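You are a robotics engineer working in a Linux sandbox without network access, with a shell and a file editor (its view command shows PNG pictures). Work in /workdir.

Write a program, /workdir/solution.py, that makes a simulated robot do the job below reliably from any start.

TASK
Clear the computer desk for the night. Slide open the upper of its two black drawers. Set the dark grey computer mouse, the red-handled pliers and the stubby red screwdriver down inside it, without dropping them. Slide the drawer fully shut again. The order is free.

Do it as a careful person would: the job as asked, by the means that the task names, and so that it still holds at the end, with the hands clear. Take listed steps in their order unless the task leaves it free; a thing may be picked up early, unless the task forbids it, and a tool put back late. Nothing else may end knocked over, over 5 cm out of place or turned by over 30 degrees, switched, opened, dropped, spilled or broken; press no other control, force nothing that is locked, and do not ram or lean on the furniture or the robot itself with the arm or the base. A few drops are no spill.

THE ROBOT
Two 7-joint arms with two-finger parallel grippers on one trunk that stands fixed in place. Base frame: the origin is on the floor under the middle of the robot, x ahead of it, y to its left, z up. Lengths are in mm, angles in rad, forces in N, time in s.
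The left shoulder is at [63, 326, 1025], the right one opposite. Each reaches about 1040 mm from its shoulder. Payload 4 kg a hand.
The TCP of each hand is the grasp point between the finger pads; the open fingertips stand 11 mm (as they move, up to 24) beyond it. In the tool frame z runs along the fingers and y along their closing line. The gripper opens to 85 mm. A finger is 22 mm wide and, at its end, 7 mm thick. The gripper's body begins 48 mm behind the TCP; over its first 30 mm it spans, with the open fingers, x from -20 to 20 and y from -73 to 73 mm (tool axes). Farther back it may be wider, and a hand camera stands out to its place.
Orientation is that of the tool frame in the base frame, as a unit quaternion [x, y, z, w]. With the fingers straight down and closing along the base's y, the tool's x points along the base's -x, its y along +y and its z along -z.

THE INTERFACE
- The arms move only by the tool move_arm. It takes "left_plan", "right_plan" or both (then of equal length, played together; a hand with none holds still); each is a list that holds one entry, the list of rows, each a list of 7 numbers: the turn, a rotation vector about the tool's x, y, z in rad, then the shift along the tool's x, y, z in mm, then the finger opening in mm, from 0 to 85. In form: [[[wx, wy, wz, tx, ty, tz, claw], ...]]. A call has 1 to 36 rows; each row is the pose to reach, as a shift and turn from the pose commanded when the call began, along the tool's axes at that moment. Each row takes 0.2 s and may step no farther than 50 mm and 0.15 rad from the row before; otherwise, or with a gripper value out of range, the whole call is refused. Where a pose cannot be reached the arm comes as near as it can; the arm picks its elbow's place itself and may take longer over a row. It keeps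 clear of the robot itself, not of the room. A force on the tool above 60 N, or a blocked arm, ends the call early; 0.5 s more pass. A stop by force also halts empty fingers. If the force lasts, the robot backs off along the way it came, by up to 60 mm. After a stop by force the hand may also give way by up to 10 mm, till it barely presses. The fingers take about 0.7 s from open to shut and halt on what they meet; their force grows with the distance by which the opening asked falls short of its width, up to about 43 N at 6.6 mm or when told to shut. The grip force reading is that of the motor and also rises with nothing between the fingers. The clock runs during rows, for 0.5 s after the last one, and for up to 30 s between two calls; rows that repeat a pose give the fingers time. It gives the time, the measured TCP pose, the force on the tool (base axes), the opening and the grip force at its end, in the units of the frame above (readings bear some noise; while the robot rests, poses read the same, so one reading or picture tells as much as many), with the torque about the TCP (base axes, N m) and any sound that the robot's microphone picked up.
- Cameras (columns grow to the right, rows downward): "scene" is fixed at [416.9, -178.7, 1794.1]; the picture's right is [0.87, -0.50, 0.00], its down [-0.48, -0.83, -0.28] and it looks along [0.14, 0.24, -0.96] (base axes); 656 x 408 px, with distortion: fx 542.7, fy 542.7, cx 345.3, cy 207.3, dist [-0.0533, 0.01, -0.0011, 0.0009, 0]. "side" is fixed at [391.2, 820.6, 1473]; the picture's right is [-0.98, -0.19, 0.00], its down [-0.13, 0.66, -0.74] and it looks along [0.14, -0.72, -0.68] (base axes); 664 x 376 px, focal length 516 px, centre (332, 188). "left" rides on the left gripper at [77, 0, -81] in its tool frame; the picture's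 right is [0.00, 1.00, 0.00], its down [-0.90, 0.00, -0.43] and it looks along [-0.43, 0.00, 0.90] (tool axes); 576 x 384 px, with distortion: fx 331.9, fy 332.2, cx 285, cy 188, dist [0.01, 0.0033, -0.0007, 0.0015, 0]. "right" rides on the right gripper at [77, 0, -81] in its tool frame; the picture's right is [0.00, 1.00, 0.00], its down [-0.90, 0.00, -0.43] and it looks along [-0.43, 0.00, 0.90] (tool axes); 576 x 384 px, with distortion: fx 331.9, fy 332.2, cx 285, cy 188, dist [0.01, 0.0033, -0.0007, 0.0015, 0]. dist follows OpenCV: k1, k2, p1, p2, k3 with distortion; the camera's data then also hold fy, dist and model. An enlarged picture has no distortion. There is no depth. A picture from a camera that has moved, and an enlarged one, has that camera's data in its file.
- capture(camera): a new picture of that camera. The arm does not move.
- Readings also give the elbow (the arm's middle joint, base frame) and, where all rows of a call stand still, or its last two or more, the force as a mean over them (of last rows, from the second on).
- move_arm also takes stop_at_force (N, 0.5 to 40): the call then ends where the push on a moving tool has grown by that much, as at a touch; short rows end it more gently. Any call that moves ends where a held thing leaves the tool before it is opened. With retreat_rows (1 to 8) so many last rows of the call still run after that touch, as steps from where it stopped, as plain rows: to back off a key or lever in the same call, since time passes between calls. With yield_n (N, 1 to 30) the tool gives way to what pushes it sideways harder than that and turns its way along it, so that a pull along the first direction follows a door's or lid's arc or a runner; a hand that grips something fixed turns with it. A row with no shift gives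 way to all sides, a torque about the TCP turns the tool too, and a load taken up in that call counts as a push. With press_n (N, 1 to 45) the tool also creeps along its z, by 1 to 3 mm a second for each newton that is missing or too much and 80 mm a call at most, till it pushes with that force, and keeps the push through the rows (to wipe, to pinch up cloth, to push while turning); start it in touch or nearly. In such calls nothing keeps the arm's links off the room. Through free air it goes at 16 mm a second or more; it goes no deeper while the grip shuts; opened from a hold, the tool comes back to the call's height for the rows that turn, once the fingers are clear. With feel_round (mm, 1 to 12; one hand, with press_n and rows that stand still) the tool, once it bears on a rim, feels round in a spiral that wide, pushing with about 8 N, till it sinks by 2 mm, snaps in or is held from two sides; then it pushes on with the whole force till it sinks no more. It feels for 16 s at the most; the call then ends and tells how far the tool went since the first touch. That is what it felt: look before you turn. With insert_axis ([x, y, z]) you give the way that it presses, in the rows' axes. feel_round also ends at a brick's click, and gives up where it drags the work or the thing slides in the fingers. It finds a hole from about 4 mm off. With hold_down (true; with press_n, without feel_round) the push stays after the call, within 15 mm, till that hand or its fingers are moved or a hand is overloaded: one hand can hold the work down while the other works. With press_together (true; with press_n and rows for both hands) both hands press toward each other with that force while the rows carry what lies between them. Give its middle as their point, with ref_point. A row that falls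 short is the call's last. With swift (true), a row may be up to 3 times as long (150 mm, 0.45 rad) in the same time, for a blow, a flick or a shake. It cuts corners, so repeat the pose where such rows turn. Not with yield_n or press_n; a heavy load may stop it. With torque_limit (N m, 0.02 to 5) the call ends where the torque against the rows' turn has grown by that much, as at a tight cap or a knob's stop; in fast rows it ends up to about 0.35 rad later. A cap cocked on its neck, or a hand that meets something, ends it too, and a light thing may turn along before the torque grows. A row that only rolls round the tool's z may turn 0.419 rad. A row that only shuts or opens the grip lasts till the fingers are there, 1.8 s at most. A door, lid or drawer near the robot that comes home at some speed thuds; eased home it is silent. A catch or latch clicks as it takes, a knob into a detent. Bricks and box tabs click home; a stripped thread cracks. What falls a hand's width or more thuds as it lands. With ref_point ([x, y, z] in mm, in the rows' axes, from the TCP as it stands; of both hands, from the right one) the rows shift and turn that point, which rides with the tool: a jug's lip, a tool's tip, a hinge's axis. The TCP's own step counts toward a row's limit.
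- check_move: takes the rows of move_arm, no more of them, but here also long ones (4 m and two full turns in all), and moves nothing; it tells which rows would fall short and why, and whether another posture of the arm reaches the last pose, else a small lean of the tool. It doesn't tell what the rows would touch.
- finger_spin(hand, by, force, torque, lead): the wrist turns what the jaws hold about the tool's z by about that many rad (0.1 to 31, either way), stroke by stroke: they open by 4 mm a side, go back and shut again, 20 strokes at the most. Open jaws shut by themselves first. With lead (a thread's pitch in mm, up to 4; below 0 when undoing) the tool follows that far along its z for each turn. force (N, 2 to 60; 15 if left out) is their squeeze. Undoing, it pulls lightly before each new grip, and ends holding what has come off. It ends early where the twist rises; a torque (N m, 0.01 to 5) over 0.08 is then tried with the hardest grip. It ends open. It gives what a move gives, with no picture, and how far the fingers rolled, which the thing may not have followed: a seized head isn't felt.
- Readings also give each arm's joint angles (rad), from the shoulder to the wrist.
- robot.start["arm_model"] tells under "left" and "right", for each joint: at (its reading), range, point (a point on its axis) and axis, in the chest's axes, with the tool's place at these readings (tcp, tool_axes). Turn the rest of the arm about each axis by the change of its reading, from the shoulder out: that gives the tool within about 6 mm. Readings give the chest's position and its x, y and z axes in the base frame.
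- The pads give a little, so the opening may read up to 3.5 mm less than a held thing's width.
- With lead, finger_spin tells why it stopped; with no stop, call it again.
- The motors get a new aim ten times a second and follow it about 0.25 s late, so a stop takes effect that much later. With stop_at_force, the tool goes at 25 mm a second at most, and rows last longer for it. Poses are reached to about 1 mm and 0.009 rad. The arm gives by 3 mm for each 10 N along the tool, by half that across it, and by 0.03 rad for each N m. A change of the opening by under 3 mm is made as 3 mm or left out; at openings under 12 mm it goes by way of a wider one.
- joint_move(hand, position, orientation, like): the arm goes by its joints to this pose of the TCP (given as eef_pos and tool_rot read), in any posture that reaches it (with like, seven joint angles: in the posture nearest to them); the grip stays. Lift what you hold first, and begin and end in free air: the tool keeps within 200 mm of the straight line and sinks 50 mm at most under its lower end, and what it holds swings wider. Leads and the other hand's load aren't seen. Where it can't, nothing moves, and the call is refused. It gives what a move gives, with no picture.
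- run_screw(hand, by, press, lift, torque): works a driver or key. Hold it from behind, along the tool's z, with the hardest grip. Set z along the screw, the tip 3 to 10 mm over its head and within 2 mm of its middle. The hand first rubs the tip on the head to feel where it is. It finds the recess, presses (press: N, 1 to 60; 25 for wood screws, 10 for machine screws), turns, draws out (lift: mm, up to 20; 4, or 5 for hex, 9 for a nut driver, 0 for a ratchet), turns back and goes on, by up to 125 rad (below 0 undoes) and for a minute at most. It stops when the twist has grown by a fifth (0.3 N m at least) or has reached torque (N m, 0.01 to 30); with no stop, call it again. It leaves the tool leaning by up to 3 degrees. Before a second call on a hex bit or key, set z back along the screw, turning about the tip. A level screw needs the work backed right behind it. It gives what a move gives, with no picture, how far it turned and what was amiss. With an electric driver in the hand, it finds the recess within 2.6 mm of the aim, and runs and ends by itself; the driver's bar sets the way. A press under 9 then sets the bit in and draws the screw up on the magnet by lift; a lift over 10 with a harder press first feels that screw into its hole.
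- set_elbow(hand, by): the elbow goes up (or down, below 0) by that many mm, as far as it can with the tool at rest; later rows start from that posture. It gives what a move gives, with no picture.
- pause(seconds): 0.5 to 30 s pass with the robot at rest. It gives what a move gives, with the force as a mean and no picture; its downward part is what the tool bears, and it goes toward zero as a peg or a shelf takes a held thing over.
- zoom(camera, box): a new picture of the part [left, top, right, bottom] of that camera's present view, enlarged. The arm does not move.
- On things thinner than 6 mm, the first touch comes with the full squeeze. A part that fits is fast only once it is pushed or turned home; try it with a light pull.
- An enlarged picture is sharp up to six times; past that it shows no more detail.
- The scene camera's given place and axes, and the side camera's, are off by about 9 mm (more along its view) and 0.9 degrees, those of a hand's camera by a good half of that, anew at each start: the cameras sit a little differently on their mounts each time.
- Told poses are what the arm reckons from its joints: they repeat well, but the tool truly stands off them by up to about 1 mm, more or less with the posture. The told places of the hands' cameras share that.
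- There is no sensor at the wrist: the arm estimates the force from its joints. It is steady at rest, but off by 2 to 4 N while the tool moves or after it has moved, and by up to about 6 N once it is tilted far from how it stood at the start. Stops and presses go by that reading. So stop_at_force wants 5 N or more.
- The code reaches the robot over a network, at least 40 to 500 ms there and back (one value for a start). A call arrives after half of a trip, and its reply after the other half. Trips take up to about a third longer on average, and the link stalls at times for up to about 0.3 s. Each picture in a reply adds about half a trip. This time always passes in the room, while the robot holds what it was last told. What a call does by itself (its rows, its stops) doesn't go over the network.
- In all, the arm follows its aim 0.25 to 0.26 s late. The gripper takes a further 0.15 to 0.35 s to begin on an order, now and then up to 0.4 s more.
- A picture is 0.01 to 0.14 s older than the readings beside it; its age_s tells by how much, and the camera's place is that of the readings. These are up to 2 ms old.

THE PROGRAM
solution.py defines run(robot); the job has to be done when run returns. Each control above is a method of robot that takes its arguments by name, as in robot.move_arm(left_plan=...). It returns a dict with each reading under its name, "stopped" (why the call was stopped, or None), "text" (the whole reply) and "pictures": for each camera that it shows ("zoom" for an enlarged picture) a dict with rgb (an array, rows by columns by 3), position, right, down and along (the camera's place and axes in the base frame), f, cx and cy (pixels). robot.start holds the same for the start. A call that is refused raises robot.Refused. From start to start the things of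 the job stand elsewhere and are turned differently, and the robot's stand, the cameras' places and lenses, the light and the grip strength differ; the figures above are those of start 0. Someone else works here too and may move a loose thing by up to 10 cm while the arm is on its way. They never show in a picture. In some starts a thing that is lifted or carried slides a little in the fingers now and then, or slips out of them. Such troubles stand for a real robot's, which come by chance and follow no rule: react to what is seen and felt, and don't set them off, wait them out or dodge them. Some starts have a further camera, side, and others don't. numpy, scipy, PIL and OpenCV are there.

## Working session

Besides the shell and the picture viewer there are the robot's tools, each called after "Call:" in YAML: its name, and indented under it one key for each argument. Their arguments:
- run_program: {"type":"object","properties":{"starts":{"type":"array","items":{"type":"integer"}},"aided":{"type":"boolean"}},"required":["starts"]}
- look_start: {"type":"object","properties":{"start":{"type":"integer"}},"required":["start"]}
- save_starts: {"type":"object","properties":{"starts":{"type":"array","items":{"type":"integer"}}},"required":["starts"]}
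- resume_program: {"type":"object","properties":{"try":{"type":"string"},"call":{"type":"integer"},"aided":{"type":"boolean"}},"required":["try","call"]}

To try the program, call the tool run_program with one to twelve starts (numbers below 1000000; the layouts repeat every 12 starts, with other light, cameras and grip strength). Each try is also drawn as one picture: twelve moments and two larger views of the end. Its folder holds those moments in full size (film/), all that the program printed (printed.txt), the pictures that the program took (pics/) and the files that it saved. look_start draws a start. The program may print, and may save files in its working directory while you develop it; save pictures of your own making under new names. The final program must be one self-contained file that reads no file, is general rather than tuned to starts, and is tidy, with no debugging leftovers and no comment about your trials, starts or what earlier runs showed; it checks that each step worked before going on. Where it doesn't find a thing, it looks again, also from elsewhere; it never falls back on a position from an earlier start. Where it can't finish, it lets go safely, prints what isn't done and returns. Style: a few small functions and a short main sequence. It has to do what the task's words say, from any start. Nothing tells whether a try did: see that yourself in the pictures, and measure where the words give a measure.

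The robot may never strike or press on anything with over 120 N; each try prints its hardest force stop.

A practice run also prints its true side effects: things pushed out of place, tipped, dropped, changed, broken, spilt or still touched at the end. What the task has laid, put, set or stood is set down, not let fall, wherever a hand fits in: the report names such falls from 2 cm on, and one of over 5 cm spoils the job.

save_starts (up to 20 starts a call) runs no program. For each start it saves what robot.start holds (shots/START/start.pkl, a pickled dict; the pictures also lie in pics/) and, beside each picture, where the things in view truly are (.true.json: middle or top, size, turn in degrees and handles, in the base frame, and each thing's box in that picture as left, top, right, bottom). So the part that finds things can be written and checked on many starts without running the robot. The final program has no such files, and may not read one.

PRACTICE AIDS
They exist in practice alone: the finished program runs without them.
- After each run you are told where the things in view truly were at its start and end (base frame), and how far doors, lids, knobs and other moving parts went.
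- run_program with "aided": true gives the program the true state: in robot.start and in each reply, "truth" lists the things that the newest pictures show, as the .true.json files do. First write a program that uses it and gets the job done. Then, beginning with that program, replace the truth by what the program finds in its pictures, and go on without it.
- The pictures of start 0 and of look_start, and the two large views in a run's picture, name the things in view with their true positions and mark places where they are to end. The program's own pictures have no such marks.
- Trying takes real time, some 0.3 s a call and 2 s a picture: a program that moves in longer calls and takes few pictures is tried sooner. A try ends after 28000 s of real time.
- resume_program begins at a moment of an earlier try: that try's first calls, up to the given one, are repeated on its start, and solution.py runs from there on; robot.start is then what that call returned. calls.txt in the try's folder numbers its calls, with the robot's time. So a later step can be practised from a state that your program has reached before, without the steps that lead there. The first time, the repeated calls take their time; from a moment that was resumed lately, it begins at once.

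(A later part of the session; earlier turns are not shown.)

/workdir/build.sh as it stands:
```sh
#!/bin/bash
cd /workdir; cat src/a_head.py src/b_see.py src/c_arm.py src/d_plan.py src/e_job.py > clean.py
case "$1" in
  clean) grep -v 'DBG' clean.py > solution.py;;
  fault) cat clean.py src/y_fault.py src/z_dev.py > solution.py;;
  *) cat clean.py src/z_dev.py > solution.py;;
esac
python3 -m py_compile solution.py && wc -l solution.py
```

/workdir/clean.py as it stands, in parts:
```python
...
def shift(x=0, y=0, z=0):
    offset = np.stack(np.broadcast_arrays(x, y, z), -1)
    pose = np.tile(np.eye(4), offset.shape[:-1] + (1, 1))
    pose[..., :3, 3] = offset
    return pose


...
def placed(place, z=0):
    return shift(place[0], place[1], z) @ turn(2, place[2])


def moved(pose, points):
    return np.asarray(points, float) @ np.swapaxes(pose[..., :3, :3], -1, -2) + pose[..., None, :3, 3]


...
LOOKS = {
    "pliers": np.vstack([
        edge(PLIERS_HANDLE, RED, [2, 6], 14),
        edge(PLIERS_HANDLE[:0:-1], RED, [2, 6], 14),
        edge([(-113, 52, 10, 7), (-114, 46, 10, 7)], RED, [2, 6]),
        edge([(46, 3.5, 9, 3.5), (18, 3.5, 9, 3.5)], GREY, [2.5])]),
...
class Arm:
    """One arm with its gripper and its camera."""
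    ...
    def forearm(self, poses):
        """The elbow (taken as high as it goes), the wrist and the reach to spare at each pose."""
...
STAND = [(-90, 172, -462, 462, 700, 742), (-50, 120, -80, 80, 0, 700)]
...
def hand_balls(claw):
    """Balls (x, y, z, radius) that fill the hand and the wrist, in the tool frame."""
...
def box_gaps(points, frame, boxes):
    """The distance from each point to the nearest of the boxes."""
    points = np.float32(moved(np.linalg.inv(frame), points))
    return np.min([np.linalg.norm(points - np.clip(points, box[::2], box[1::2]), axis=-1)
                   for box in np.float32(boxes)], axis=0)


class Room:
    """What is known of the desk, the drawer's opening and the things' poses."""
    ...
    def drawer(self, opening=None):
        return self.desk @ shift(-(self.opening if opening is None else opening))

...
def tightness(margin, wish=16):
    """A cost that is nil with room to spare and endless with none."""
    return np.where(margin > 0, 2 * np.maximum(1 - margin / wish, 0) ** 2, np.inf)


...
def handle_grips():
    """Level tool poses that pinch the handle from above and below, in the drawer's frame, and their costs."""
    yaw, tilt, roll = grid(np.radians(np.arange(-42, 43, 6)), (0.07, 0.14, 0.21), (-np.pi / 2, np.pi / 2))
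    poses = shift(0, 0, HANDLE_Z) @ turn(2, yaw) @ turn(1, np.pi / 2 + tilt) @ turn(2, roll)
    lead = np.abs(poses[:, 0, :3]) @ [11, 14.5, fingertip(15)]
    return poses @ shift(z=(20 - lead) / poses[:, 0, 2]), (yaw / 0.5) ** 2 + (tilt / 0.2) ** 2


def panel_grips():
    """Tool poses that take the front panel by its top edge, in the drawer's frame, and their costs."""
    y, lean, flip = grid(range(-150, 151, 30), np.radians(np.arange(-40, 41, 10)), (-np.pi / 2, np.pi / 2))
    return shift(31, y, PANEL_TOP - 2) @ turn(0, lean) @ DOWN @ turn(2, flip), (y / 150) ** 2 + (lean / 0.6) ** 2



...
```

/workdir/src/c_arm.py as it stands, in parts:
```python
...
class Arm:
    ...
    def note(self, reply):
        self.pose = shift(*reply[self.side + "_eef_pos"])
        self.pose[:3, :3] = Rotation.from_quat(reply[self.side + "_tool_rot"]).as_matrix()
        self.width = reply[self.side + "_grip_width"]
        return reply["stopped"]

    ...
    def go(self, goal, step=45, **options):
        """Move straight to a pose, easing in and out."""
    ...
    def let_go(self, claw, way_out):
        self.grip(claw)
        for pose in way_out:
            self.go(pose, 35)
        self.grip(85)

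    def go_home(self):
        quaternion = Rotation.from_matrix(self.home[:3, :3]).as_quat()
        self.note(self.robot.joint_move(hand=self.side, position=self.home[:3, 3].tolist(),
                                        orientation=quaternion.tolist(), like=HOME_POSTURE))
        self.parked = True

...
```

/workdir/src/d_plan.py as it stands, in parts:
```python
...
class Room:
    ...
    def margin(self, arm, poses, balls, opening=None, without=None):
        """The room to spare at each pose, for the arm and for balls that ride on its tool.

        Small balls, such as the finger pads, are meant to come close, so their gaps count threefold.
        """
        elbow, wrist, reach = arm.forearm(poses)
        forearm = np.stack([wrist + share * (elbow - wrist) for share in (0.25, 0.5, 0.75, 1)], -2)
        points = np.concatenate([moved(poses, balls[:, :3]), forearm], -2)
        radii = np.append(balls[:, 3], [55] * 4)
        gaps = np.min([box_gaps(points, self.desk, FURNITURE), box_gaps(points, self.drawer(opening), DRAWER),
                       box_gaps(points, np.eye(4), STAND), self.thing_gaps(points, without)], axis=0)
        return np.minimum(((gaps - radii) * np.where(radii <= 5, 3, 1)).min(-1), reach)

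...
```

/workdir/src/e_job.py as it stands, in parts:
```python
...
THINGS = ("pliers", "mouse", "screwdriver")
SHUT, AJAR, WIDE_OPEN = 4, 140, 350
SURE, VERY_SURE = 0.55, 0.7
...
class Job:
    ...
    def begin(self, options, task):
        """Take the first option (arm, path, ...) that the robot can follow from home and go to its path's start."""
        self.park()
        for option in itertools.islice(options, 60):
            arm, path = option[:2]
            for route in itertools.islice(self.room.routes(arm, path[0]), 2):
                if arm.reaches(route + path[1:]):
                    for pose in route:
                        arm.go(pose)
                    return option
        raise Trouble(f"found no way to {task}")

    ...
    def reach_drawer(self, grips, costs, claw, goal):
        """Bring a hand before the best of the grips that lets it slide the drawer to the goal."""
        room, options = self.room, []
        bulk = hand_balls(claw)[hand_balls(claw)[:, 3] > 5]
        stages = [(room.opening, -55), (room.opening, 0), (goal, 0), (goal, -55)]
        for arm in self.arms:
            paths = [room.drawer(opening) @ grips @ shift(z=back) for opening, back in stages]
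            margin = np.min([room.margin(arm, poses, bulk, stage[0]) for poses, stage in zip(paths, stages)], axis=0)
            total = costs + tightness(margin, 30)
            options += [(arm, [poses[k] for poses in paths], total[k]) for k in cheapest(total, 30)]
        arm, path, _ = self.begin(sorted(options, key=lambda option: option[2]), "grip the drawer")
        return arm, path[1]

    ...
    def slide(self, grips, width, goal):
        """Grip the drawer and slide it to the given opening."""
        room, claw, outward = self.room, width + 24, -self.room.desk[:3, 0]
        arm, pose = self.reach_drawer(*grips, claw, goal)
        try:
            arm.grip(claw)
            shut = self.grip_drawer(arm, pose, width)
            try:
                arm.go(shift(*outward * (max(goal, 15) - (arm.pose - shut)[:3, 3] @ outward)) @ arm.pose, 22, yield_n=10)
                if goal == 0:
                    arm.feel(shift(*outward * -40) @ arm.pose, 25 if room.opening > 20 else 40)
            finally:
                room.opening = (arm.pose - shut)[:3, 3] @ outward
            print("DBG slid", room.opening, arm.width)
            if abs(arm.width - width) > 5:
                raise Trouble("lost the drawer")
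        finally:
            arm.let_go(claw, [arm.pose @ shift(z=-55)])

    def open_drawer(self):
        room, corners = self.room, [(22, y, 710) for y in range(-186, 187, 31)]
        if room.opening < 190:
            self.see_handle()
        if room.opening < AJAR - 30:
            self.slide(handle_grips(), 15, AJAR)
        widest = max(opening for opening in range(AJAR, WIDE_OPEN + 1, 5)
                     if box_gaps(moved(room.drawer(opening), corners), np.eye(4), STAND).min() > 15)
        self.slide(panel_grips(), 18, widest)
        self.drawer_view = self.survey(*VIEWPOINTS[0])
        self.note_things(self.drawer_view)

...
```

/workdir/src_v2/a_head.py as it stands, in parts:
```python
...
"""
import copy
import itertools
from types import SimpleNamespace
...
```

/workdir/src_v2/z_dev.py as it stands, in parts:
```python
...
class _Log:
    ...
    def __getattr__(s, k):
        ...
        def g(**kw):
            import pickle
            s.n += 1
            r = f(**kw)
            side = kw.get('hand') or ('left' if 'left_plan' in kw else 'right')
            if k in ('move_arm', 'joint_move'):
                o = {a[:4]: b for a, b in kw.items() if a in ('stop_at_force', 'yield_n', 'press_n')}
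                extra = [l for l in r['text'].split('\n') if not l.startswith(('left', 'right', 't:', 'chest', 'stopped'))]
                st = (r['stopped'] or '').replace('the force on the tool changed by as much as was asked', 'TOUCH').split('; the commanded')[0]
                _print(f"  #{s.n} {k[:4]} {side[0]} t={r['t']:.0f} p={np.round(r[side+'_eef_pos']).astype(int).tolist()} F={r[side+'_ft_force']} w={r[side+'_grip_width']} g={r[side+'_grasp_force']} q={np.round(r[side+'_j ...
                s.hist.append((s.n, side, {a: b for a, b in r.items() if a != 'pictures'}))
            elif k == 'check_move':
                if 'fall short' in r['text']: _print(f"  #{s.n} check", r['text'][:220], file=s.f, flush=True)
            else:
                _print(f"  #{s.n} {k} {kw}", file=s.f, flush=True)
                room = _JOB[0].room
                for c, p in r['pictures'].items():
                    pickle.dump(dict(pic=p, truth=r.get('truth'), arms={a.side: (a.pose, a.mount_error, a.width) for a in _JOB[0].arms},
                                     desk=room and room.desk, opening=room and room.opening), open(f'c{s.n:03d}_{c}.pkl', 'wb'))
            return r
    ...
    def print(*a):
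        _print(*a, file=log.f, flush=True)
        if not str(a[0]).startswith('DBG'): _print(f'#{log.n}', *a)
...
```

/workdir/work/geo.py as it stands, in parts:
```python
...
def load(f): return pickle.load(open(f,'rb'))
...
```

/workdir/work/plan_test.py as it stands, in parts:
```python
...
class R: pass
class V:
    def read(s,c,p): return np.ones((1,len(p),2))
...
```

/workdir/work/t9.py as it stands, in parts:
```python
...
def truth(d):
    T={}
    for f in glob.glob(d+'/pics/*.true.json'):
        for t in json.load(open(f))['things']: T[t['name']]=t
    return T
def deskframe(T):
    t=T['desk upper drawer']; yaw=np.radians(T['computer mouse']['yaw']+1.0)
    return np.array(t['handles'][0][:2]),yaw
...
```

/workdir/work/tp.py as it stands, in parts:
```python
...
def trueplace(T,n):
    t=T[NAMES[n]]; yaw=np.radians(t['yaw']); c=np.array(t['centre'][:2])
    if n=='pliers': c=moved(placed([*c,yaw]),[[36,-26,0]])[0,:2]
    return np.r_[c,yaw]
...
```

```bash
cd /workdir; cat > work/elb.py <<'E'
import pickle,sys,glob,numpy as np
np.set_printoptions(precision=1,suppress=True,linewidth=200)
for d in sorted(glob.glob('runs/'+sys.argv[1])):
    try: h=pickle.load(open(d+'/hist.pkl','rb'))
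    except Exception as e: continue
    out=[]
    for n,side,r in h:
        p=np.array(r[side+'_eef_pos'])
        if 560<p[2]<620 and 10<r[side+'_grip_width']<20 and r[side+'_grasp_force']>10:
            out.append((n,side,p.round(),np.round(r[side+'_elbow']),np.round(r[side+'_joint angles'],1)))
    print(d)
    for o in out: print('   ',*o)
E
python3 work/elb.py '01[123]*'; python3 work/elb.py '008*'
```

```text
runs/011_start12
    15 left [726.  95. 589.] [326.  31. 895.] [ 0.9  1.9  0.5  1.3 -0.8 -1.2  1.2]
    16 left [580.  92. 589.] [253. -19. 890.] [ 1.1  1.9  0.3  1.6 -1.  -1.5  1.1]
    135 left [585.  94. 589.] [284. -10. 919.] [ 1.   1.8  0.   1.2  1.7  1.5 -1.4]
    136 left [701.  96. 589.] [328.  32. 898.] [ 0.9  1.9  0.1  0.9  1.7  1.3 -1.2]
    137 left [723.  96. 589.] [335.  42. 888.] [ 0.8  1.9  0.1  0.8  1.7  1.3 -1.1]
runs/011_start13
    14 left [775.  44. 589.] [434. 217. 869.] [ 0.3  2.  -0.6  1.  -0.1 -1.4 -1. ]
    15 left [639.  41. 589.] [426. 204. 860.] [ 0.3  2.  -0.6  1.3 -0.1 -1.8 -1. ]
    135 left [646.  42. 589.] [265. -19. 910.] [ 1.1  1.8  0.3  1.4  2.   1.3 -1.8]
    136 left [764.  44. 589.] [325.  30. 895.] [ 0.9  1.9  0.4  1.   2.1  1.1 -1.6]
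    137 left [777.  44. 589.] [331.  38. 890.] [ 0.8  1.9  0.4  1.   2.1  1.  -1.6]
runs/011_start14
    14 left [774.  43. 589.] [432. 211. 869.] [ 0.3  2.  -0.6  1.  -0.1 -1.4 -1. ]
    15 left [644.  40. 589.] [425. 199. 862.] [ 0.4  2.  -0.6  1.3 -0.1 -1.8 -1. ]
    135 left [640.  39. 589.] [263. -21. 912.] [ 1.1  1.8  0.3  1.4  2.   1.3 -1.8]
    136 left [764.  42. 589.] [326.  30. 896.] [ 0.9  1.9  0.4  1.   2.1  1.1 -1.6]
    137 left [777.  41. 589.] [332.  38. 891.] [ 0.8  1.9  0.4  1.   2.1  1.  -1.6]
runs/011_start16
    14 left [775. 100. 589.] [445. 275. 864.] [ 0.2  2.  -0.7  1.1  0.1 -1.5 -1. ]
    15 left [635.  97. 589.] [434. 268. 843.] [ 0.2  2.  -0.6  1.5  0.1 -1.9 -1. ]
    143 left [641.  97. 589.] [342.  36. 920.] [ 0.8  1.8  0.1  1.5  2.3  1.5 -1.8]
    144 left [760. 100. 589.] [378.  78. 914.] [ 0.7  1.8  0.2  1.2  2.4  1.3 -1.6]
    145 left [775. 100. 589.] [382.  84. 911.] [ 0.7  1.8  0.2  1.1  2.4  1.2 -1.6]
runs/011_start17
    15 left [723.  46. 589.] [334.  35. 902.] [ 0.8  1.9  0.4  1.3 -0.7 -1.3  1.3]
    16 left [581.  43. 589.] [266. -15. 899.] [ 1.   1.9  0.2  1.6 -0.9 -1.5  1.2]
    135 left [586.  42. 590.] [227. -43. 927.] [ 1.2  1.8  0.2  1.1  1.4  1.3 -1.3]
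    136 left [702.  44. 590.] [290.   5. 890.] [ 1.   1.9  0.3  0.7  1.4  1.2 -1. ]
    137 left [722.  44. 590.] [300.  17. 879.] [ 0.9  1.9  0.3  0.6  1.4  1.2 -0.9]
runs/011_start18
    15 right [722.  47. 589.] [ 437. -241.  860.] [ 0.2  2.  -0.7  1.1  0.3 -1.4 -1. ]
    16 right [575.  44. 589.] [ 421. -228.  833.] [ 0.3  2.1 -0.7  1.5  0.3 -1.8 -0.9]
    135 left [580.  43. 590.] [229. -44. 930.] [ 1.2  1.8  0.2  1.1  1.4  1.3 -1.3]
    136 left [698.  45. 590.] [291.   3. 894.] [ 1.   1.9  0.3  0.8  1.4  1.2 -1. ]
    137 left [722.  46. 590.] [302.  18. 880.] [ 0.9  1.9  0.3  0.6  1.4  1.2 -0.9]
runs/011_start19
    14 left [518. 504. 589.] [445. 204. 910.] [ 0.3  1.8  0.   1.6  1.8  1.5 -1.9]
    15 left [422. 405. 589.] [401. 125. 890.] [ 0.6  1.9 -0.2  1.7  1.6  1.7 -2. ]
    138 left [423. 406. 589.] [203. -32. 864.] [ 1.2  2.   0.5  1.6  0.7  0.9 -1.5]
    139 left [506. 492. 589.] [266.  19. 830.] [ 1.   2.   0.7  1.5  0.8  0.7 -1.5]
    140 left [519. 506. 589.] [276.  30. 824.] [ 1.   2.1  0.7  1.5  0.8  0.7 -1.5]
runs/011_start20
    14 left [774.  51. 589.] [434. 211. 874.] [ 0.3  1.9 -0.6  1.  -0.1 -1.4 -1. ]
    15 left [642.  48. 589.] [426. 196. 866.] [ 0.4  2.  -0.6  1.3 -0.2 -1.8 -1.1]
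    156 left [642.  48. 589.] [278. -12. 914.] [ 1.   1.8  0.3  1.4  2.1  1.3 -1.7]
    157 left [765.  50. 589.] [336.  38. 899.] [ 0.8  1.9  0.4  1.   2.1  1.1 -1.6]
    158 left [774.  50. 589.] [339.  43. 896.] [ 0.8  1.9  0.4  1.   2.1  1.1 -1.6]
runs/011_start23
    14 left [774.  43. 589.] [434. 218. 866.] [ 0.3  2.  -0.6  1.  -0.1 -1.4 -1. ]
    15 left [633.  40. 589.] [425. 205. 856.] [ 0.3  2.  -0.7  1.4 -0.1 -1.8 -1. ]
    135 left [639.  42. 589.] [289.  -7. 919.] [ 1.   1.8  0.2  1.4  2.1  1.3 -1.7]
    136 left [757.  45. 589.] [340.  40. 905.] [ 0.8  1.9  0.3  1.1  2.2  1.1 -1.6]
    137 left [776.  45. 589.] [347.  49. 900.] [ 0.8  1.9  0.3  1.   2.2  1.1 -1.6]
runs/012_start200
    14 left [775.  41. 589.] [431. 209. 869.] [ 0.3  2.  -0.6  1.  -0.1 -1.4 -1. ]
    15 left [638.  39. 589.] [423. 195. 861.] [ 0.4  2.  -0.6  1.3 -0.1 -1.8 -1. ]
    158 left [633.  38. 590.] [325.  19. 924.] [ 0.9  1.8  0.   1.4 -0.9 -1.5 -1.6]
    159 left [758.  41. 589.] [368.  67. 910.] [ 0.7  1.8  0.1  1.  -0.8 -1.2 -1.5]
    160 left [777.  40. 589.] [372.  76. 903.] [ 0.7  1.9  0.1  1.  -0.8 -1.2 -1.4]
runs/012_start201
    14 left [775.  94. 589.] [444. 268. 865.] [ 0.2  2.  -0.7  1.1  0.  -1.5 -1. ]
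    15 left [636.  92. 589.] [435. 261. 846.] [ 0.2  2.  -0.6  1.4  0.  -1.9 -1. ]
    164 left [650.  92. 589.] [341.  35. 918.] [ 0.8  1.8  0.1  1.4 -0.9 -1.5 -1.7]
    165 left [760.  94. 589.] [378.  78. 913.] [ 0.7  1.8  0.2  1.1 -0.8 -1.3 -1.6]
    166 left [775.  94. 589.] [382.  85. 910.] [ 0.7  1.8  0.2  1.1 -0.8 -1.2 -1.6]
runs/012_start202
    15 right [725.  37. 590.] [ 416. -141.  903.] [ 0.5  1.9 -0.3  1.1 -0.2 -1.4 -1.3]
    16 right [586.  35. 590.] [ 394. -110.  893.] [ 0.6  1.9 -0.4  1.4 -0.3 -1.8 -1.3]
    157 right [599.  39. 590.] [301.  -2. 917.] [ 0.9  1.8  0.1  1.5 -0.6 -1.5 -1.8]
    158 right [710.  41. 590.] [348. -43. 914.] [ 0.8  1.8  0.2  1.2 -0.5 -1.3 -1.7]
    159 right [726.  41. 590.] [354. -51. 911.] [ 0.8  1.8  0.2  1.1 -0.5 -1.3 -1.7]
runs/012_start203
    14 left [773.  49. 588.] [434. 211. 872.] [ 0.3  2.  -0.6  1.  -0.1 -1.4 -1. ]
    15 left [636.  46. 588.] [425. 196. 864.] [ 0.4  2.  -0.6  1.4 -0.1 -1.8 -1.1]
    137 left [649.  46. 588.] [343.  36. 922.] [ 0.8  1.8  0.   1.3 -0.8 -1.5 -1.6]
    138 left [760.  49. 588.] [377.  77. 910.] [ 0.7  1.8  0.1  1.  -0.8 -1.3 -1.5]
    139 left [775.  49. 588.] [380.  85. 906.] [ 0.7  1.9  0.1  1.  -0.8 -1.2 -1.4]
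runs/012_start204
runs/012_start205
    14 left [775.  40. 590.] [431. 206. 870.] [ 0.3  2.  -0.6  1.  -0.1 -1.4 -1. ]
    15 left [639.  38. 590.] [423. 192. 863.] [ 0.4  2.  -0.6  1.3 -0.1 -1.8 -1. ]
    137 left [634.  36. 590.] [317.  12. 924.] [ 0.9  1.8  0.1  1.4 -0.9 -1.5 -1.6]
    138 left [758.  39. 590.] [362.  61. 910.] [ 0.7  1.8  0.2  1.  -0.9 -1.2 -1.5]
    139 left [777.  39. 590.] [368.  70. 903.] [ 0.7  1.9  0.2  1.  -0.8 -1.2 -1.4]
runs/012_start206
    14 left [775.  41. 589.] [431. 206. 869.] [ 0.3  2.  -0.6  1.  -0.1 -1.4 -1. ]
    15 left [636.  38. 589.] [423. 192. 862.] [ 0.4  2.  -0.6  1.3 -0.1 -1.8 -1. ]
    137 left [641.  38. 589.] [327.  21. 923.] [ 0.9  1.8  0.1  1.3 -0.9 -1.5 -1.6]
    138 left [760.  40. 589.] [367.  67. 908.] [ 0.7  1.9  0.1  1.  -0.8 -1.2 -1.5]
    139 left [772.  40. 589.] [370.  73. 904.] [ 0.7  1.9  0.1  1.  -0.8 -1.2 -1.4]
runs/012_start207
    14 left [775.  -4. 589.] [410. 160. 866.] [ 0.5  2.  -0.6  0.8 -0.3 -1.3 -1. ]
    15 left [636.  -7. 589.] [403. 140. 872.] [ 0.5  2.  -0.6  1.2 -0.3 -1.8 -1.1]
    158 left [650.  -6. 589.] [325.  19. 922.] [ 0.9  1.8 -0.   1.2 -0.9 -1.4 -1.5]
    159 left [760.  -4. 589.] [360.  62. 900.] [ 0.7  1.9  0.1  0.9 -0.8 -1.2 -1.3]
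    160 left [777.  -4. 589.] [363.  70. 892.] [ 0.7  1.9  0.1  0.8 -0.8 -1.2 -1.3]
runs/012_start208
    14 left [775.  91. 589.] [445. 261. 870.] [ 0.2  2.  -0.6  1.1  0.  -1.5 -1. ]
    15 left [637.  89. 589.] [435. 252. 851.] [ 0.2  2.  -0.6  1.4  0.  -1.9 -1. ]
    137 left [650.  89. 589.] [334.  28. 920.] [ 0.8  1.8  0.2  1.4 -0.9 -1.5 -1.8]
    138 left [760.  92. 589.] [373.  72. 914.] [ 0.7  1.8  0.2  1.2 -0.8 -1.2 -1.6]
    139 left [777.  91. 589.] [379.  80. 910.] [ 0.7  1.8  0.2  1.1 -0.8 -1.2 -1.6]
runs/012_start209
    15 right [722.  45. 589.] [ 434. -191.  890.] [ 0.4  1.9 -0.4  1.1  0.1 -1.4 -1.2]
    16 right [584.  43. 589.] [ 419. -171.  873.] [ 0.4  1.9 -0.5  1.5  0.1 -1.8 -1.1]
    154 right [595.  48. 589.] [282.  10. 914.] [ 1.   1.8  0.2  1.4 -0.7 -1.5 -1.8]
    155 right [707.  50. 589.] [333. -32. 909.] [ 0.8  1.8  0.3  1.2 -0.6 -1.3 -1.8]
    156 right [724.  51. 589.] [341. -41. 905.] [ 0.8  1.9  0.3  1.1 -0.5 -1.2 -1.7]
runs/012_start210
    15 left [724.  44. 590.] [306.  16. 890.] [ 0.9  1.9  0.5  1.3  2.3  1.2 -2. ]
    16 left [586.  41. 590.] [236. -29. 893.] [ 1.1  1.9  0.3  1.6  2.2  1.4 -2. ]
    136 right [581.  36. 589.] [309.  -9. 915.] [ 0.9  1.8  0.1  1.5 -0.6 -1.6 -1.8]
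    137 right [707.  39. 589.] [358. -54. 914.] [ 0.8  1.8  0.2  1.2 -0.5 -1.3 -1.7]
    138 right [721.  39. 589.] [364. -62. 911.] [ 0.7  1.8  0.2  1.2 -0.4 -1.3 -1.7]
runs/012_start211
    14 left [516. 505. 589.] [445. 204. 912.] [ 0.3  1.8  0.   1.5  1.7  1.5 -1.8]
    15 left [420. 406. 589.] [404. 125. 897.] [ 0.6  1.9 -0.2  1.6  1.5  1.7 -1.9]
    137 left [421. 419. 589.] [235. -20. 870.] [ 1.1  1.9  0.4  1.6  0.9  0.9 -1.7]
    138 left [499. 501. 589.] [291.  30. 841.] [ 0.9  2.   0.6  1.6  1.   0.8 -1.7]
    139 left [512. 513. 589.] [302.  40. 839.] [ 0.9  2.   0.6  1.6  1.   0.8 -1.6]
runs/013_start204
    15 left [723.  92. 589.] [235.  -2. 835.] [ 1.1  2.   0.8  1.3 -1.1 -0.9  1. ]
    16 left [592.  89. 589.] [180. -38. 859.] [ 1.3  2.   0.5  1.6 -1.1 -1.2  1. ]
    191 right [582.  88. 589.] [301.  -1. 922.] [ 1.   1.8  0.   1.4 -0.6 -1.5 -1.6]
    192 right [706.  90. 589.] [349. -45. 913.] [ 0.8  1.8  0.1  1.1 -0.5 -1.3 -1.6]
    193 right [721.  91. 589.] [354. -52. 909.] [ 0.8  1.8  0.1  1.  -0.5 -1.2 -1.6]
runs/013_start25
    14 left [775.  45. 589.] [434. 217. 869.] [ 0.3  2.  -0.6  1.  -0.1 -1.4 -1. ]
    15 left [638.  42. 589.] [426. 204. 859.] [ 0.3  2.  -0.6  1.3 -0.1 -1.8 -1. ]
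    180 left [632.  43. 589.] [337.  29. 924.] [ 0.8  1.8  0.   1.4 -0.9 -1.5 -1.6]
    181 left [758.  45. 589.] [376.  76. 913.] [ 0.7  1.8  0.1  1.  -0.8 -1.3 -1.5]
    182 left [777.  44. 589.] [380.  84. 907.] [ 0.7  1.9  0.1  1.  -0.8 -1.2 -1.4]
runs/013_start26
    14 left [775.  45. 589.] [434. 216. 869.] [ 0.3  2.  -0.6  1.  -0.1 -1.4 -1. ]
    15 left [636.  42. 589.] [425. 203. 859.] [ 0.4  2.  -0.6  1.4 -0.1 -1.8 -1. ]
    296 left [648.  43. 589.] [345.  37. 923.] [ 0.8  1.8  0.   1.3 -0.8 -1.5 -1.6]
    297 left [760.  45. 589.] [378.  79. 911.] [ 0.7  1.8  0.1  1.  -0.8 -1.3 -1.5]
    298 left [777.  45. 589.] [382.  86. 906.] [ 0.7  1.9  0.1  1.  -0.7 -1.2 -1.4]
runs/013_start27
    14 left [774.  -6. 589.] [407. 151. 868.] [ 0.5  2.  -0.5  0.8 -0.3 -1.3 -1. ]
    15 left [637.  -8. 588.] [399. 130. 876.] [ 0.6  1.9 -0.6  1.2 -0.3 -1.8 -1.1]
    342 left [646. -11. 588.] [306.   5. 921.] [ 0.9  1.8  0.1  1.2 -1.  -1.4 -1.5]
    343 left [759.  -9. 588.] [348.  51. 898.] [ 0.8  1.9  0.1  0.9 -0.9 -1.2 -1.3]
    344 left [775.  -8. 588.] [353.  59. 891.] [ 0.8  1.9  0.1  0.8 -0.9 -1.1 -1.3]
runs/013_start28
    14 left [774.  96. 588.] [446. 268. 868.] [ 0.2  2.  -0.6  1.1  0.  -1.5 -1. ]
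    15 left [638.  93. 589.] [436. 261. 849.] [ 0.2  2.  -0.6  1.4  0.  -1.9 -1. ]
    174 left [647.  92. 588.] [335.  30. 918.] [ 0.8  1.8  0.1  1.4 -0.9 -1.5 -1.8]
    175 left [759.  94. 588.] [374.  74. 912.] [ 0.7  1.8  0.2  1.2 -0.8 -1.2 -1.6]
    176 left [777.  95. 588.] [380.  82. 909.] [ 0.7  1.8  0.2  1.1 -0.8 -1.2 -1.6]
runs/013_start29
    15 right [722.  45. 589.] [ 432. -184.  895.] [ 0.4  1.9 -0.4  1.1  0.  -1.4 -1.2]
    16 right [587.  42. 589.] [ 415. -159.  877.] [ 0.5  1.9 -0.5  1.4  0.  -1.8 -1.1]
    183 right [584.  47. 589.] [250.  28. 910.] [ 1.1  1.8  0.3  1.5 -0.8 -1.5 -1.9]
    184 right [706.  49. 589.] [314. -17. 904.] [ 0.9  1.9  0.4  1.2 -0.7 -1.2 -1.8]
    185 right [724.  50. 589.] [323. -27. 898.] [ 0.9  1.9  0.4  1.1 -0.6 -1.2 -1.8]
runs/013_start31
    14 left [516. 505. 589.] [446. 204. 914.] [ 0.3  1.8  0.   1.5  1.7  1.5 -1.8]
    15 left [420. 405. 589.] [403. 124. 896.] [ 0.6  1.9 -0.2  1.6  1.5  1.7 -1.9]
    177 left [424. 420. 589.] [214. -26. 861.] [ 1.2  2.   0.5  1.6  0.8  0.9 -1.6]
    178 left [500. 499. 589.] [271.  22. 831.] [ 1.   2.   0.7  1.6  0.9  0.7 -1.6]
    179 left [512. 511. 589.] [281.  32. 827.] [ 1.   2.   0.7  1.6  0.9  0.7 -1.5]
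runs/013_start33
    15 left [774.  96. 586.] [444. 227. 888.] [ 0.3  1.9 -0.5  1.1 -0.2 -1.5 -1.1]
    16 left [636.  94. 586.] [434. 210. 875.] [ 0.3  1.9 -0.5  1.4 -0.2 -1.9 -1.2]
    211 left [645.  92. 586.] [324.  21. 917.] [ 0.9  1.8  0.2  1.4 -0.9 -1.4 -1.8]
    212 left [757.  94. 586.] [367.  65. 911.] [ 0.7  1.8  0.3  1.2 -0.8 -1.2 -1.6]
    213 left [776.  94. 586.] [373.  75. 907.] [ 0.7  1.9  0.3  1.1 -0.8 -1.2 -1.6]
```

```bash
cd /workdir; ./build.sh; cat > work/elb2.py <<'E'
import pickle,sys,glob,numpy as np
sys.path.insert(0,'/workdir')
import clean as S
from scipy.spatial.transform import Rotation as R
np.set_printoptions(precision=1,suppress=True,linewidth=200)
class A: forearm=S.Arm.forearm
for d in sorted(glob.glob('runs/'+sys.argv[1])):
    try: h=pickle.load(open(d+'/hist.pkl','rb'))
    except Exception as e: continue
    rows=[]
    for n,side,r in h:
        a=A(); a.shoulder=np.array([63,326 if side=='left' else -326,1025.])
        P=S.shift(*r[side+'_eef_pos']); P[:3,:3]=R.from_quat(r[side+'_tool_rot']).as_matrix()
        hi,w,_=a.forearm(P); e=np.array(r[side+'_elbow'])
        pts=w+np.linspace(0,1,21)[:,None]*(e-w)
        gap=S.box_gaps(pts,np.eye(4),S.STAND).min()
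        rows.append((n,side,hi[2]-e[2],gap,P[:3,3].round(),e.round()))
    a=max(rows,key=lambda r:r[2]); b=min(rows,key=lambda r:r[3])
    print(d[5:], 'lowest: #%d %s drop %.0f'%a[:3],a[4],'| nearest stand: #%d %s drop %.0f gap %.0f'%b[:4],b[4], '| n>60:',sum(r[2]>60 for r in rows))
E
python3 work/elb2.py '01[0123]*'; python3 - <<'E'
import pickle
s=pickle.load(open('/workdir/shots/0/start.pkl','rb'))
print(s['arm_model']['left'])
E
```

```text
880 solution.py
010_start10 lowest: #20 right drop 349 [533.  22. 930.] | nearest stand: #153 left drop 2 gap 59 [533.  19. 592.] | n>60: 12
010_start3 lowest: #104 right drop 96 [ 847. -135.  777.] | nearest stand: #154 left drop 15 gap 54 [576.  -8. 591.] | n>60: 14
010_start7 lowest: #139 left drop 85 [512. 513. 587.] | nearest stand: #133 left drop 22 gap 52 [392. 357. 591.] | n>60: 5
010_start9 lowest: #132 right drop 64 [602. 188. 556.] | nearest stand: #155 left drop -2 gap 112 [579.  98. 591.] | n>60: 3
011_start12 lowest: #10 left drop 370 [663. 101. 880.] | nearest stand: #18 left drop 5 gap 46 [524.  97. 591.] | n>60: 1
011_start13 lowest: #17 left drop 76 [583.  41. 591.] | nearest stand: #131 left drop 7 gap 82 [582.  42. 591.] | n>60: 7
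011_start14 lowest: #17 left drop 73 [586.  39. 591.] | nearest stand: #131 left drop 7 gap 83 [582.  39. 591.] | n>60: 4
011_start16 lowest: #20 left drop 476 [583.  97. 930.] | nearest stand: #140 left drop -2 gap 109 [576.  98. 591.] | n>60: 8
011_start17 lowest: #10 left drop 359 [665.  57. 880.] | nearest stand: #18 left drop 2 gap 56 [527.  54. 592.] | n>60: 1
011_start18 lowest: #20 right drop 382 [523.  26. 930.] | nearest stand: #131 left drop 2 gap 56 [524.  14. 597.] | n>60: 8
011_start19 lowest: #141 left drop 87 [519. 506. 589.] | nearest stand: #134 left drop 25 gap 54 [397. 350. 590.] | n>60: 6
011_start20 lowest: #18 left drop 68 [585.  47. 592.] | nearest stand: #153 left drop 5 gap 90 [583.  47. 591.] | n>60: 5
011_start23 lowest: #17 left drop 78 [578.  42. 592.] | nearest stand: #132 left drop 2 gap 91 [576.  42. 590.] | n>60: 7
012_start200 lowest: #18 left drop 70 [580.  38. 592.] | nearest stand: #155 left drop -2 gap 105 [577.  37. 591.] | n>60: 9
012_start201 lowest: #21 left drop 136 [ 512.  522. 1023.] | nearest stand: #160 left drop -2 gap 111 [581.  93. 591.] | n>60: 20
012_start202 lowest: #105 left drop 88 [798.  28. 780.] | nearest stand: #153 right drop -2 gap 77 [531.  17. 592.] | n>60: 8
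012_start203 lowest: #110 left drop 106 [650. -57. 510.] | nearest stand: #133 left drop -1 gap 110 [579.  45. 592.] | n>60: 13
012_start204 lowest: #34 left drop 171 [670.  98. 800.] | nearest stand: #11 left drop 121 gap 62 [669.  98. 621.] | n>60: 6
012_start205 lowest: #18 left drop 64 [580.  36. 591.] | nearest stand: #134 left drop -2 gap 104 [579.  36. 591.] | n>60: 5
012_start206 lowest: #17 left drop 65 [580.  37. 592.] | nearest stand: #133 left drop -1 gap 108 [582.  36. 591.] | n>60: 5
012_start207 lowest: #94 right drop 90 [ 886. -275.  839.] | nearest stand: #155 left drop 1 gap 107 [581.  -8. 592.] | n>60: 9
012_start208 lowest: #21 left drop 140 [ 512.  521. 1025.] | nearest stand: #133 left drop -1 gap 106 [578.  87. 591.] | n>60: 6
012_start209 lowest: #21 right drop 74 [531.  25. 880.] | nearest stand: #150 right drop 0 gap 70 [530.  23. 591.] | n>60: 2
012_start210 lowest: #10 left drop 166 [671.  54. 801.] | nearest stand: #18 left drop 6 gap 48 [529.  49. 592.] | n>60: 1
012_start211 lowest: #144 left drop 87 [ 511.  522. 1025.] | nearest stand: #133 left drop 12 gap 61 [387. 358. 591.] | n>60: 4
013_start204 lowest: #10 left drop 177 [670.  97. 800.] | nearest stand: #18 left drop 11 gap 51 [540.  95. 593.] | n>60: 6
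013_start25 lowest: #21 left drop 127 [ 511.  522. 1024.] | nearest stand: #176 left drop 0 gap 107 [576.  41. 591.] | n>60: 10
013_start26 lowest: #21 left drop 129 [ 512.  520. 1026.] | nearest stand: #292 left drop 0 gap 110 [578.  42. 591.] | n>60: 6
013_start27 lowest: #42 right drop 84 [ 886. -274.  836.] | nearest stand: #338 left drop -0 gap 97 [576. -13. 591.] | n>60: 14
013_start28 lowest: #21 left drop 129 [ 511.  522. 1025.] | nearest stand: #170 left drop -1 gap 106 [577.  90. 591.] | n>60: 6
013_start29 lowest: #22 right drop 74 [ 512. -521. 1025.] | nearest stand: #179 right drop 4 gap 60 [530.  27. 591.] | n>60: 2
013_start31 lowest: #180 left drop 83 [512. 511. 586.] | nearest stand: #174 left drop 21 gap 52 [392. 357. 591.] | n>60: 5
013_start33 lowest: #43 right drop 59 [ 858. -132.  857.] | nearest stand: #207 left drop -0 gap 102 [576.  90. 591.] | n>60: 0
{'at': [2.44643, -0.80931, 1.44827, 1.54217, 0.80826, 1.67901, 2.20051], 'range': [[-3.05433, 3.05433], [-2.19911, 2.19911], [-3.05433, 3.05433], [0.03491, 2.53073], [-3.05433, 3.05433], [-2.04204, 2.04204], [-3.05433, 3.05433]], 'point': [[60.0, 330.0, -128.4], [63.4, 325.9, 0.0], [184.5, 418.5, 145.2], [297.6, 513.8, 294.9], [416.0, 344.3, 322.0], [478.0, 259.2, 333.5], [477.9, 259.2, 166.0]], 'axis': [[0.0, 0.0, -1.0], [0.6405, -0.768, 0.0], [0.5559, 0.4636, 0.69], [0.6042, 0.3447, -0.7184], [0.5866, -0.8026, 0.1082], [0.8073, 0.5901, 0.0007], [0.0007, 0.0003, -1.0]], 'slides': [False, False, False, False, False, False, False], 'tcp': [478.0, 259.2, 24.0], 'tool_axes': [[-1.0, -0.0016, -0.0007], [-0.0016, 1.0, 0.0003], [0.0007, 0.0003, -1.0]]}
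```

```bash
cd /workdir; cp -r src src_v3; python3 - <<'E'
import re
def sub(f,a,b,c=1):
    s=open(f).read(); assert s.count(a)>=1,(f,a); s=s.replace(a,b) if c==0 else s.replace(a,b,c); open(f,'w').write(s)
sub('src/c_arm.py','''        self.width = reply[self.side + "_grip_width"]
''','''        self.width, self.elbow = reply[self.side + "_grip_width"], reply[self.side + "_elbow"]
''')
sub('src/c_arm.py','''    def go_home(self):''','''    def raise_elbow(self):
        """Bring an elbow that has sunk far back up to where the plans expect it."""
        sag = self.forearm(self.pose)[0][2] - self.elbow[2]
        if sag > 100:
            with contextlib.suppress(self.robot.Refused):
                self.note(self.robot.set_elbow(hand=self.side, by=float(sag)))

    def go_home(self):''')
sub('src/a_head.py','import copy\n','import contextlib\nimport copy\n')
sub('src/e_job.py','''                    for pose in route:
                        arm.go(pose)
                    return option''','''                    for pose in route:
                        arm.go(pose)
                        arm.raise_elbow()
                    return option''')
sub('src/e_job.py','SHUT, AJAR, WIDE_OPEN = 4, 140, 350','SHUT, AJAR, WIDE_OPEN = 4, 115, 350')
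sub('src/e_job.py','room.opening < AJAR - 30','room.opening < AJAR - 15')
sub('src/e_job.py','stages = [(room.opening, -55), (room.opening, 0), (goal, 0), (goal, -55)]','stages = [(room.opening, -45), (room.opening, 0), (goal, 0), (goal, -45)]')
sub('src/e_job.py','arm.let_go(claw, [arm.pose @ shift(z=-55)])','arm.let_go(claw, [arm.pose @ shift(z=-45)])')
sub('src/d_plan.py','for share in (0.25, 0.5, 0.75, 1)], -2)','for share in np.linspace(0.125, 1, 8)], -2)')
sub('src/d_plan.py','[55] * 4','[55] * 8')
sub('src/z_dev.py',"if k in ('move_arm', 'joint_move'):","if k in ('move_arm', 'joint_move', 'set_elbow'):")
sub('src/z_dev.py',"if a in ('stop_at_force', 'yield_n', 'press_n')}","if a in ('stop_at_force', 'yield_n', 'press_n', 'by')}")
sub('src/z_dev.py',"q={np.round(r[side+'_joint angles'],1).tolist()}","q={np.round(r[side+'_joint angles'],1).tolist()} e={np.round(r[side+'_elbow']).astype(int).tolist()}")
E
./build.sh; cat work/plan_test.py | head -50
```

```text
889 solution.py
import sys,glob,time; sys.path.insert(0,'work')
from tp import truth,deskframe,load,trueplace
exec(open('clean.py').read())
np.set_printoptions(precision=2,suppress=True,linewidth=200)
class R: pass
class V:
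    def read(s,c,p): return np.ones((1,len(p),2))
mount_error=lambda *a:np.zeros(3)
def play(i,room,arms):
    for n in THINGS:
      for may in (True,False):
        t=time.time(); o=next(transfers(room,arms,V(),n,may),None)
        if o is None: print(i,n,'NO WAY'); del room.things[n]; break
        arm,path,g,way,out=o; P=np.linalg.inv(room.desk)@way[-1]
        room.things[n]=way[-1]@np.linalg.inv(g.level); Q=np.linalg.inv(room.desk)@room.things[n]
        print(f'{i} {n[:5]} {g.arm.side[0]} c={g.cost:.2f} w={g.width} skew={np.degrees(g.skew):.0f} tilt={np.degrees(np.arccos(-g.hold[2,2])):.0f} roll={np.degrees(np.arcsin(g.hold[2,1])):.0f} {time.time()-t:.1f}s',
          'SHIFT lift %d'%(way[0][2,3]-path[1][2,3]) if len(way)==3 else 'drawer slant %.1f'%(np.linalg.norm((way[2]-way[-1])[:2,3])/345), Q[:3,3].round(), round(np.degrees(heading(Q))))
        if not room.on_desk(n): break
if __name__=='__main__':
  for i in map(int,sys.argv[1:]):
    d=f'shots/{i}'; r=R(); r.start=load(d+'/start.pkl'); T=truth(d); o,yaw=deskframe(T)
    arms=[Arm(r,'left'),Arm(r,'right')]; room=Room(placed([*o,yaw]))
    room.things={n:placed(trueplace(T,n),753) for n in LOOKS}; room.opening=305 if i%12==7 else 350
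    play(i,room,arms)
```

```bash
cd /workdir; cat > work/drawer_test.py <<'E'
import sys; sys.path.insert(0,'work')
exec(open('work/plan_test.py').read().split("if __name__")[0])
for i in map(int,sys.argv[1:]):
    d=f'shots/{i}'; r=R(); r.start=load(d+'/start.pkl'); T=truth(d); o,yaw=deskframe(T)
    arms=[Arm(r,'left'),Arm(r,'right')]; room=Room(placed([*o,yaw]))
    room.things={n:placed(trueplace(T,n),753) for n in LOOKS}
    corners=[(22, y, 710) for y in range(-186, 187, 31)]
    widest = max(opening for opening in range(AJAR, WIDE_OPEN + 1, 5) if box_gaps(moved(room.drawer(opening), corners), np.eye(4), STAND).min() > 15)
    out=[]
    for nm,(grips,costs),claw,a,b in (('h',handle_grips(),39,0,AJAR),('p',panel_grips(),42,AJAR,widest)):
        bulk = hand_balls(claw)[hand_balls(claw)[:, 3] > 5]
        stages = [(a, -45), (a, 0), (b, 0), (b, -45)]
        for arm in arms:
            paths = [room.drawer(opening) @ grips @ shift(z=back) for opening, back in stages]
            margin = np.min([room.margin(arm, poses, bulk, stage[0]) for poses, stage in zip(paths, stages)], axis=0)
            total = costs + tightness(margin, 30); k=np.argmin(total)
            out.append(f'{nm}{arm.side[0]} c={total[k]:.2f} m={margin[k]:.0f} n={np.isfinite(total).sum()}')
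    print(i,np.round(o),widest,' | '.join(out))
E
python3 work/drawer_test.py 0 1 2 3 4 5 6 7 8 9 10 11
```

```text
0 [731.  93.] 350 hl c=0.15 m=27 n=74 | hr c=0.18 m=28 n=58 | pl c=0.21 m=20 n=162 | pr c=0.31 m=20 n=98
1 [781.  43.] 350 hl c=0.12 m=35 n=70 | hr c=0.12 m=35 n=58 | pl c=0.21 m=20 n=116 | pr c=0.35 m=20 n=82
2 [781.  43.] 350 hl c=0.12 m=35 n=70 | hr c=0.12 m=35 n=58 | pl c=0.21 m=20 n=116 | pr c=0.35 m=20 n=82
3 [781.  -7.] 350 hl c=0.12 m=35 n=62 | hr c=0.12 m=35 n=68 | pl c=0.31 m=20 n=100 | pr c=0.25 m=20 n=104
4 [781.  93.] 350 hl c=0.12 m=31 n=76 | hr c=0.20 m=26 n=52 | pl c=0.21 m=20 n=138 | pr c=0.65 m=19 n=64
5 [731.  43.] 350 hl c=0.12 m=35 n=74 | hr c=0.13 m=28 n=64 | pl c=0.21 m=20 n=148 | pr c=0.21 m=20 n=116
6 [731.  43.] 350 hl c=0.12 m=35 n=76 | hr c=0.13 m=28 n=64 | pl c=0.21 m=20 n=148 | pr c=0.21 m=20 n=116
7 [522. 512.] 310 hl c=0.30 m=36 n=42 | hr c=inf m=-206 n=0 | pl c=0.35 m=20 n=80 | pr c=inf m=-182 n=0
8 [781.  43.] 350 hl c=0.12 m=35 n=70 | hr c=0.12 m=35 n=58 | pl c=0.21 m=20 n=116 | pr c=0.35 m=20 n=82
9 [781.  93.] 350 hl c=0.12 m=31 n=76 | hr c=0.19 m=27 n=52 | pl c=0.21 m=20 n=138 | pr c=0.65 m=19 n=64
10 [731.  43.] 350 hl c=0.12 m=35 n=76 | hr c=0.13 m=28 n=64 | pl c=0.21 m=20 n=148 | pr c=0.21 m=20 n=116
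11 [781.  43.] 350 hl c=0.12 m=35 n=70 | hr c=0.12 m=35 n=58 | pl c=0.21 m=20 n=116 | pr c=0.35 m=20 n=82
```

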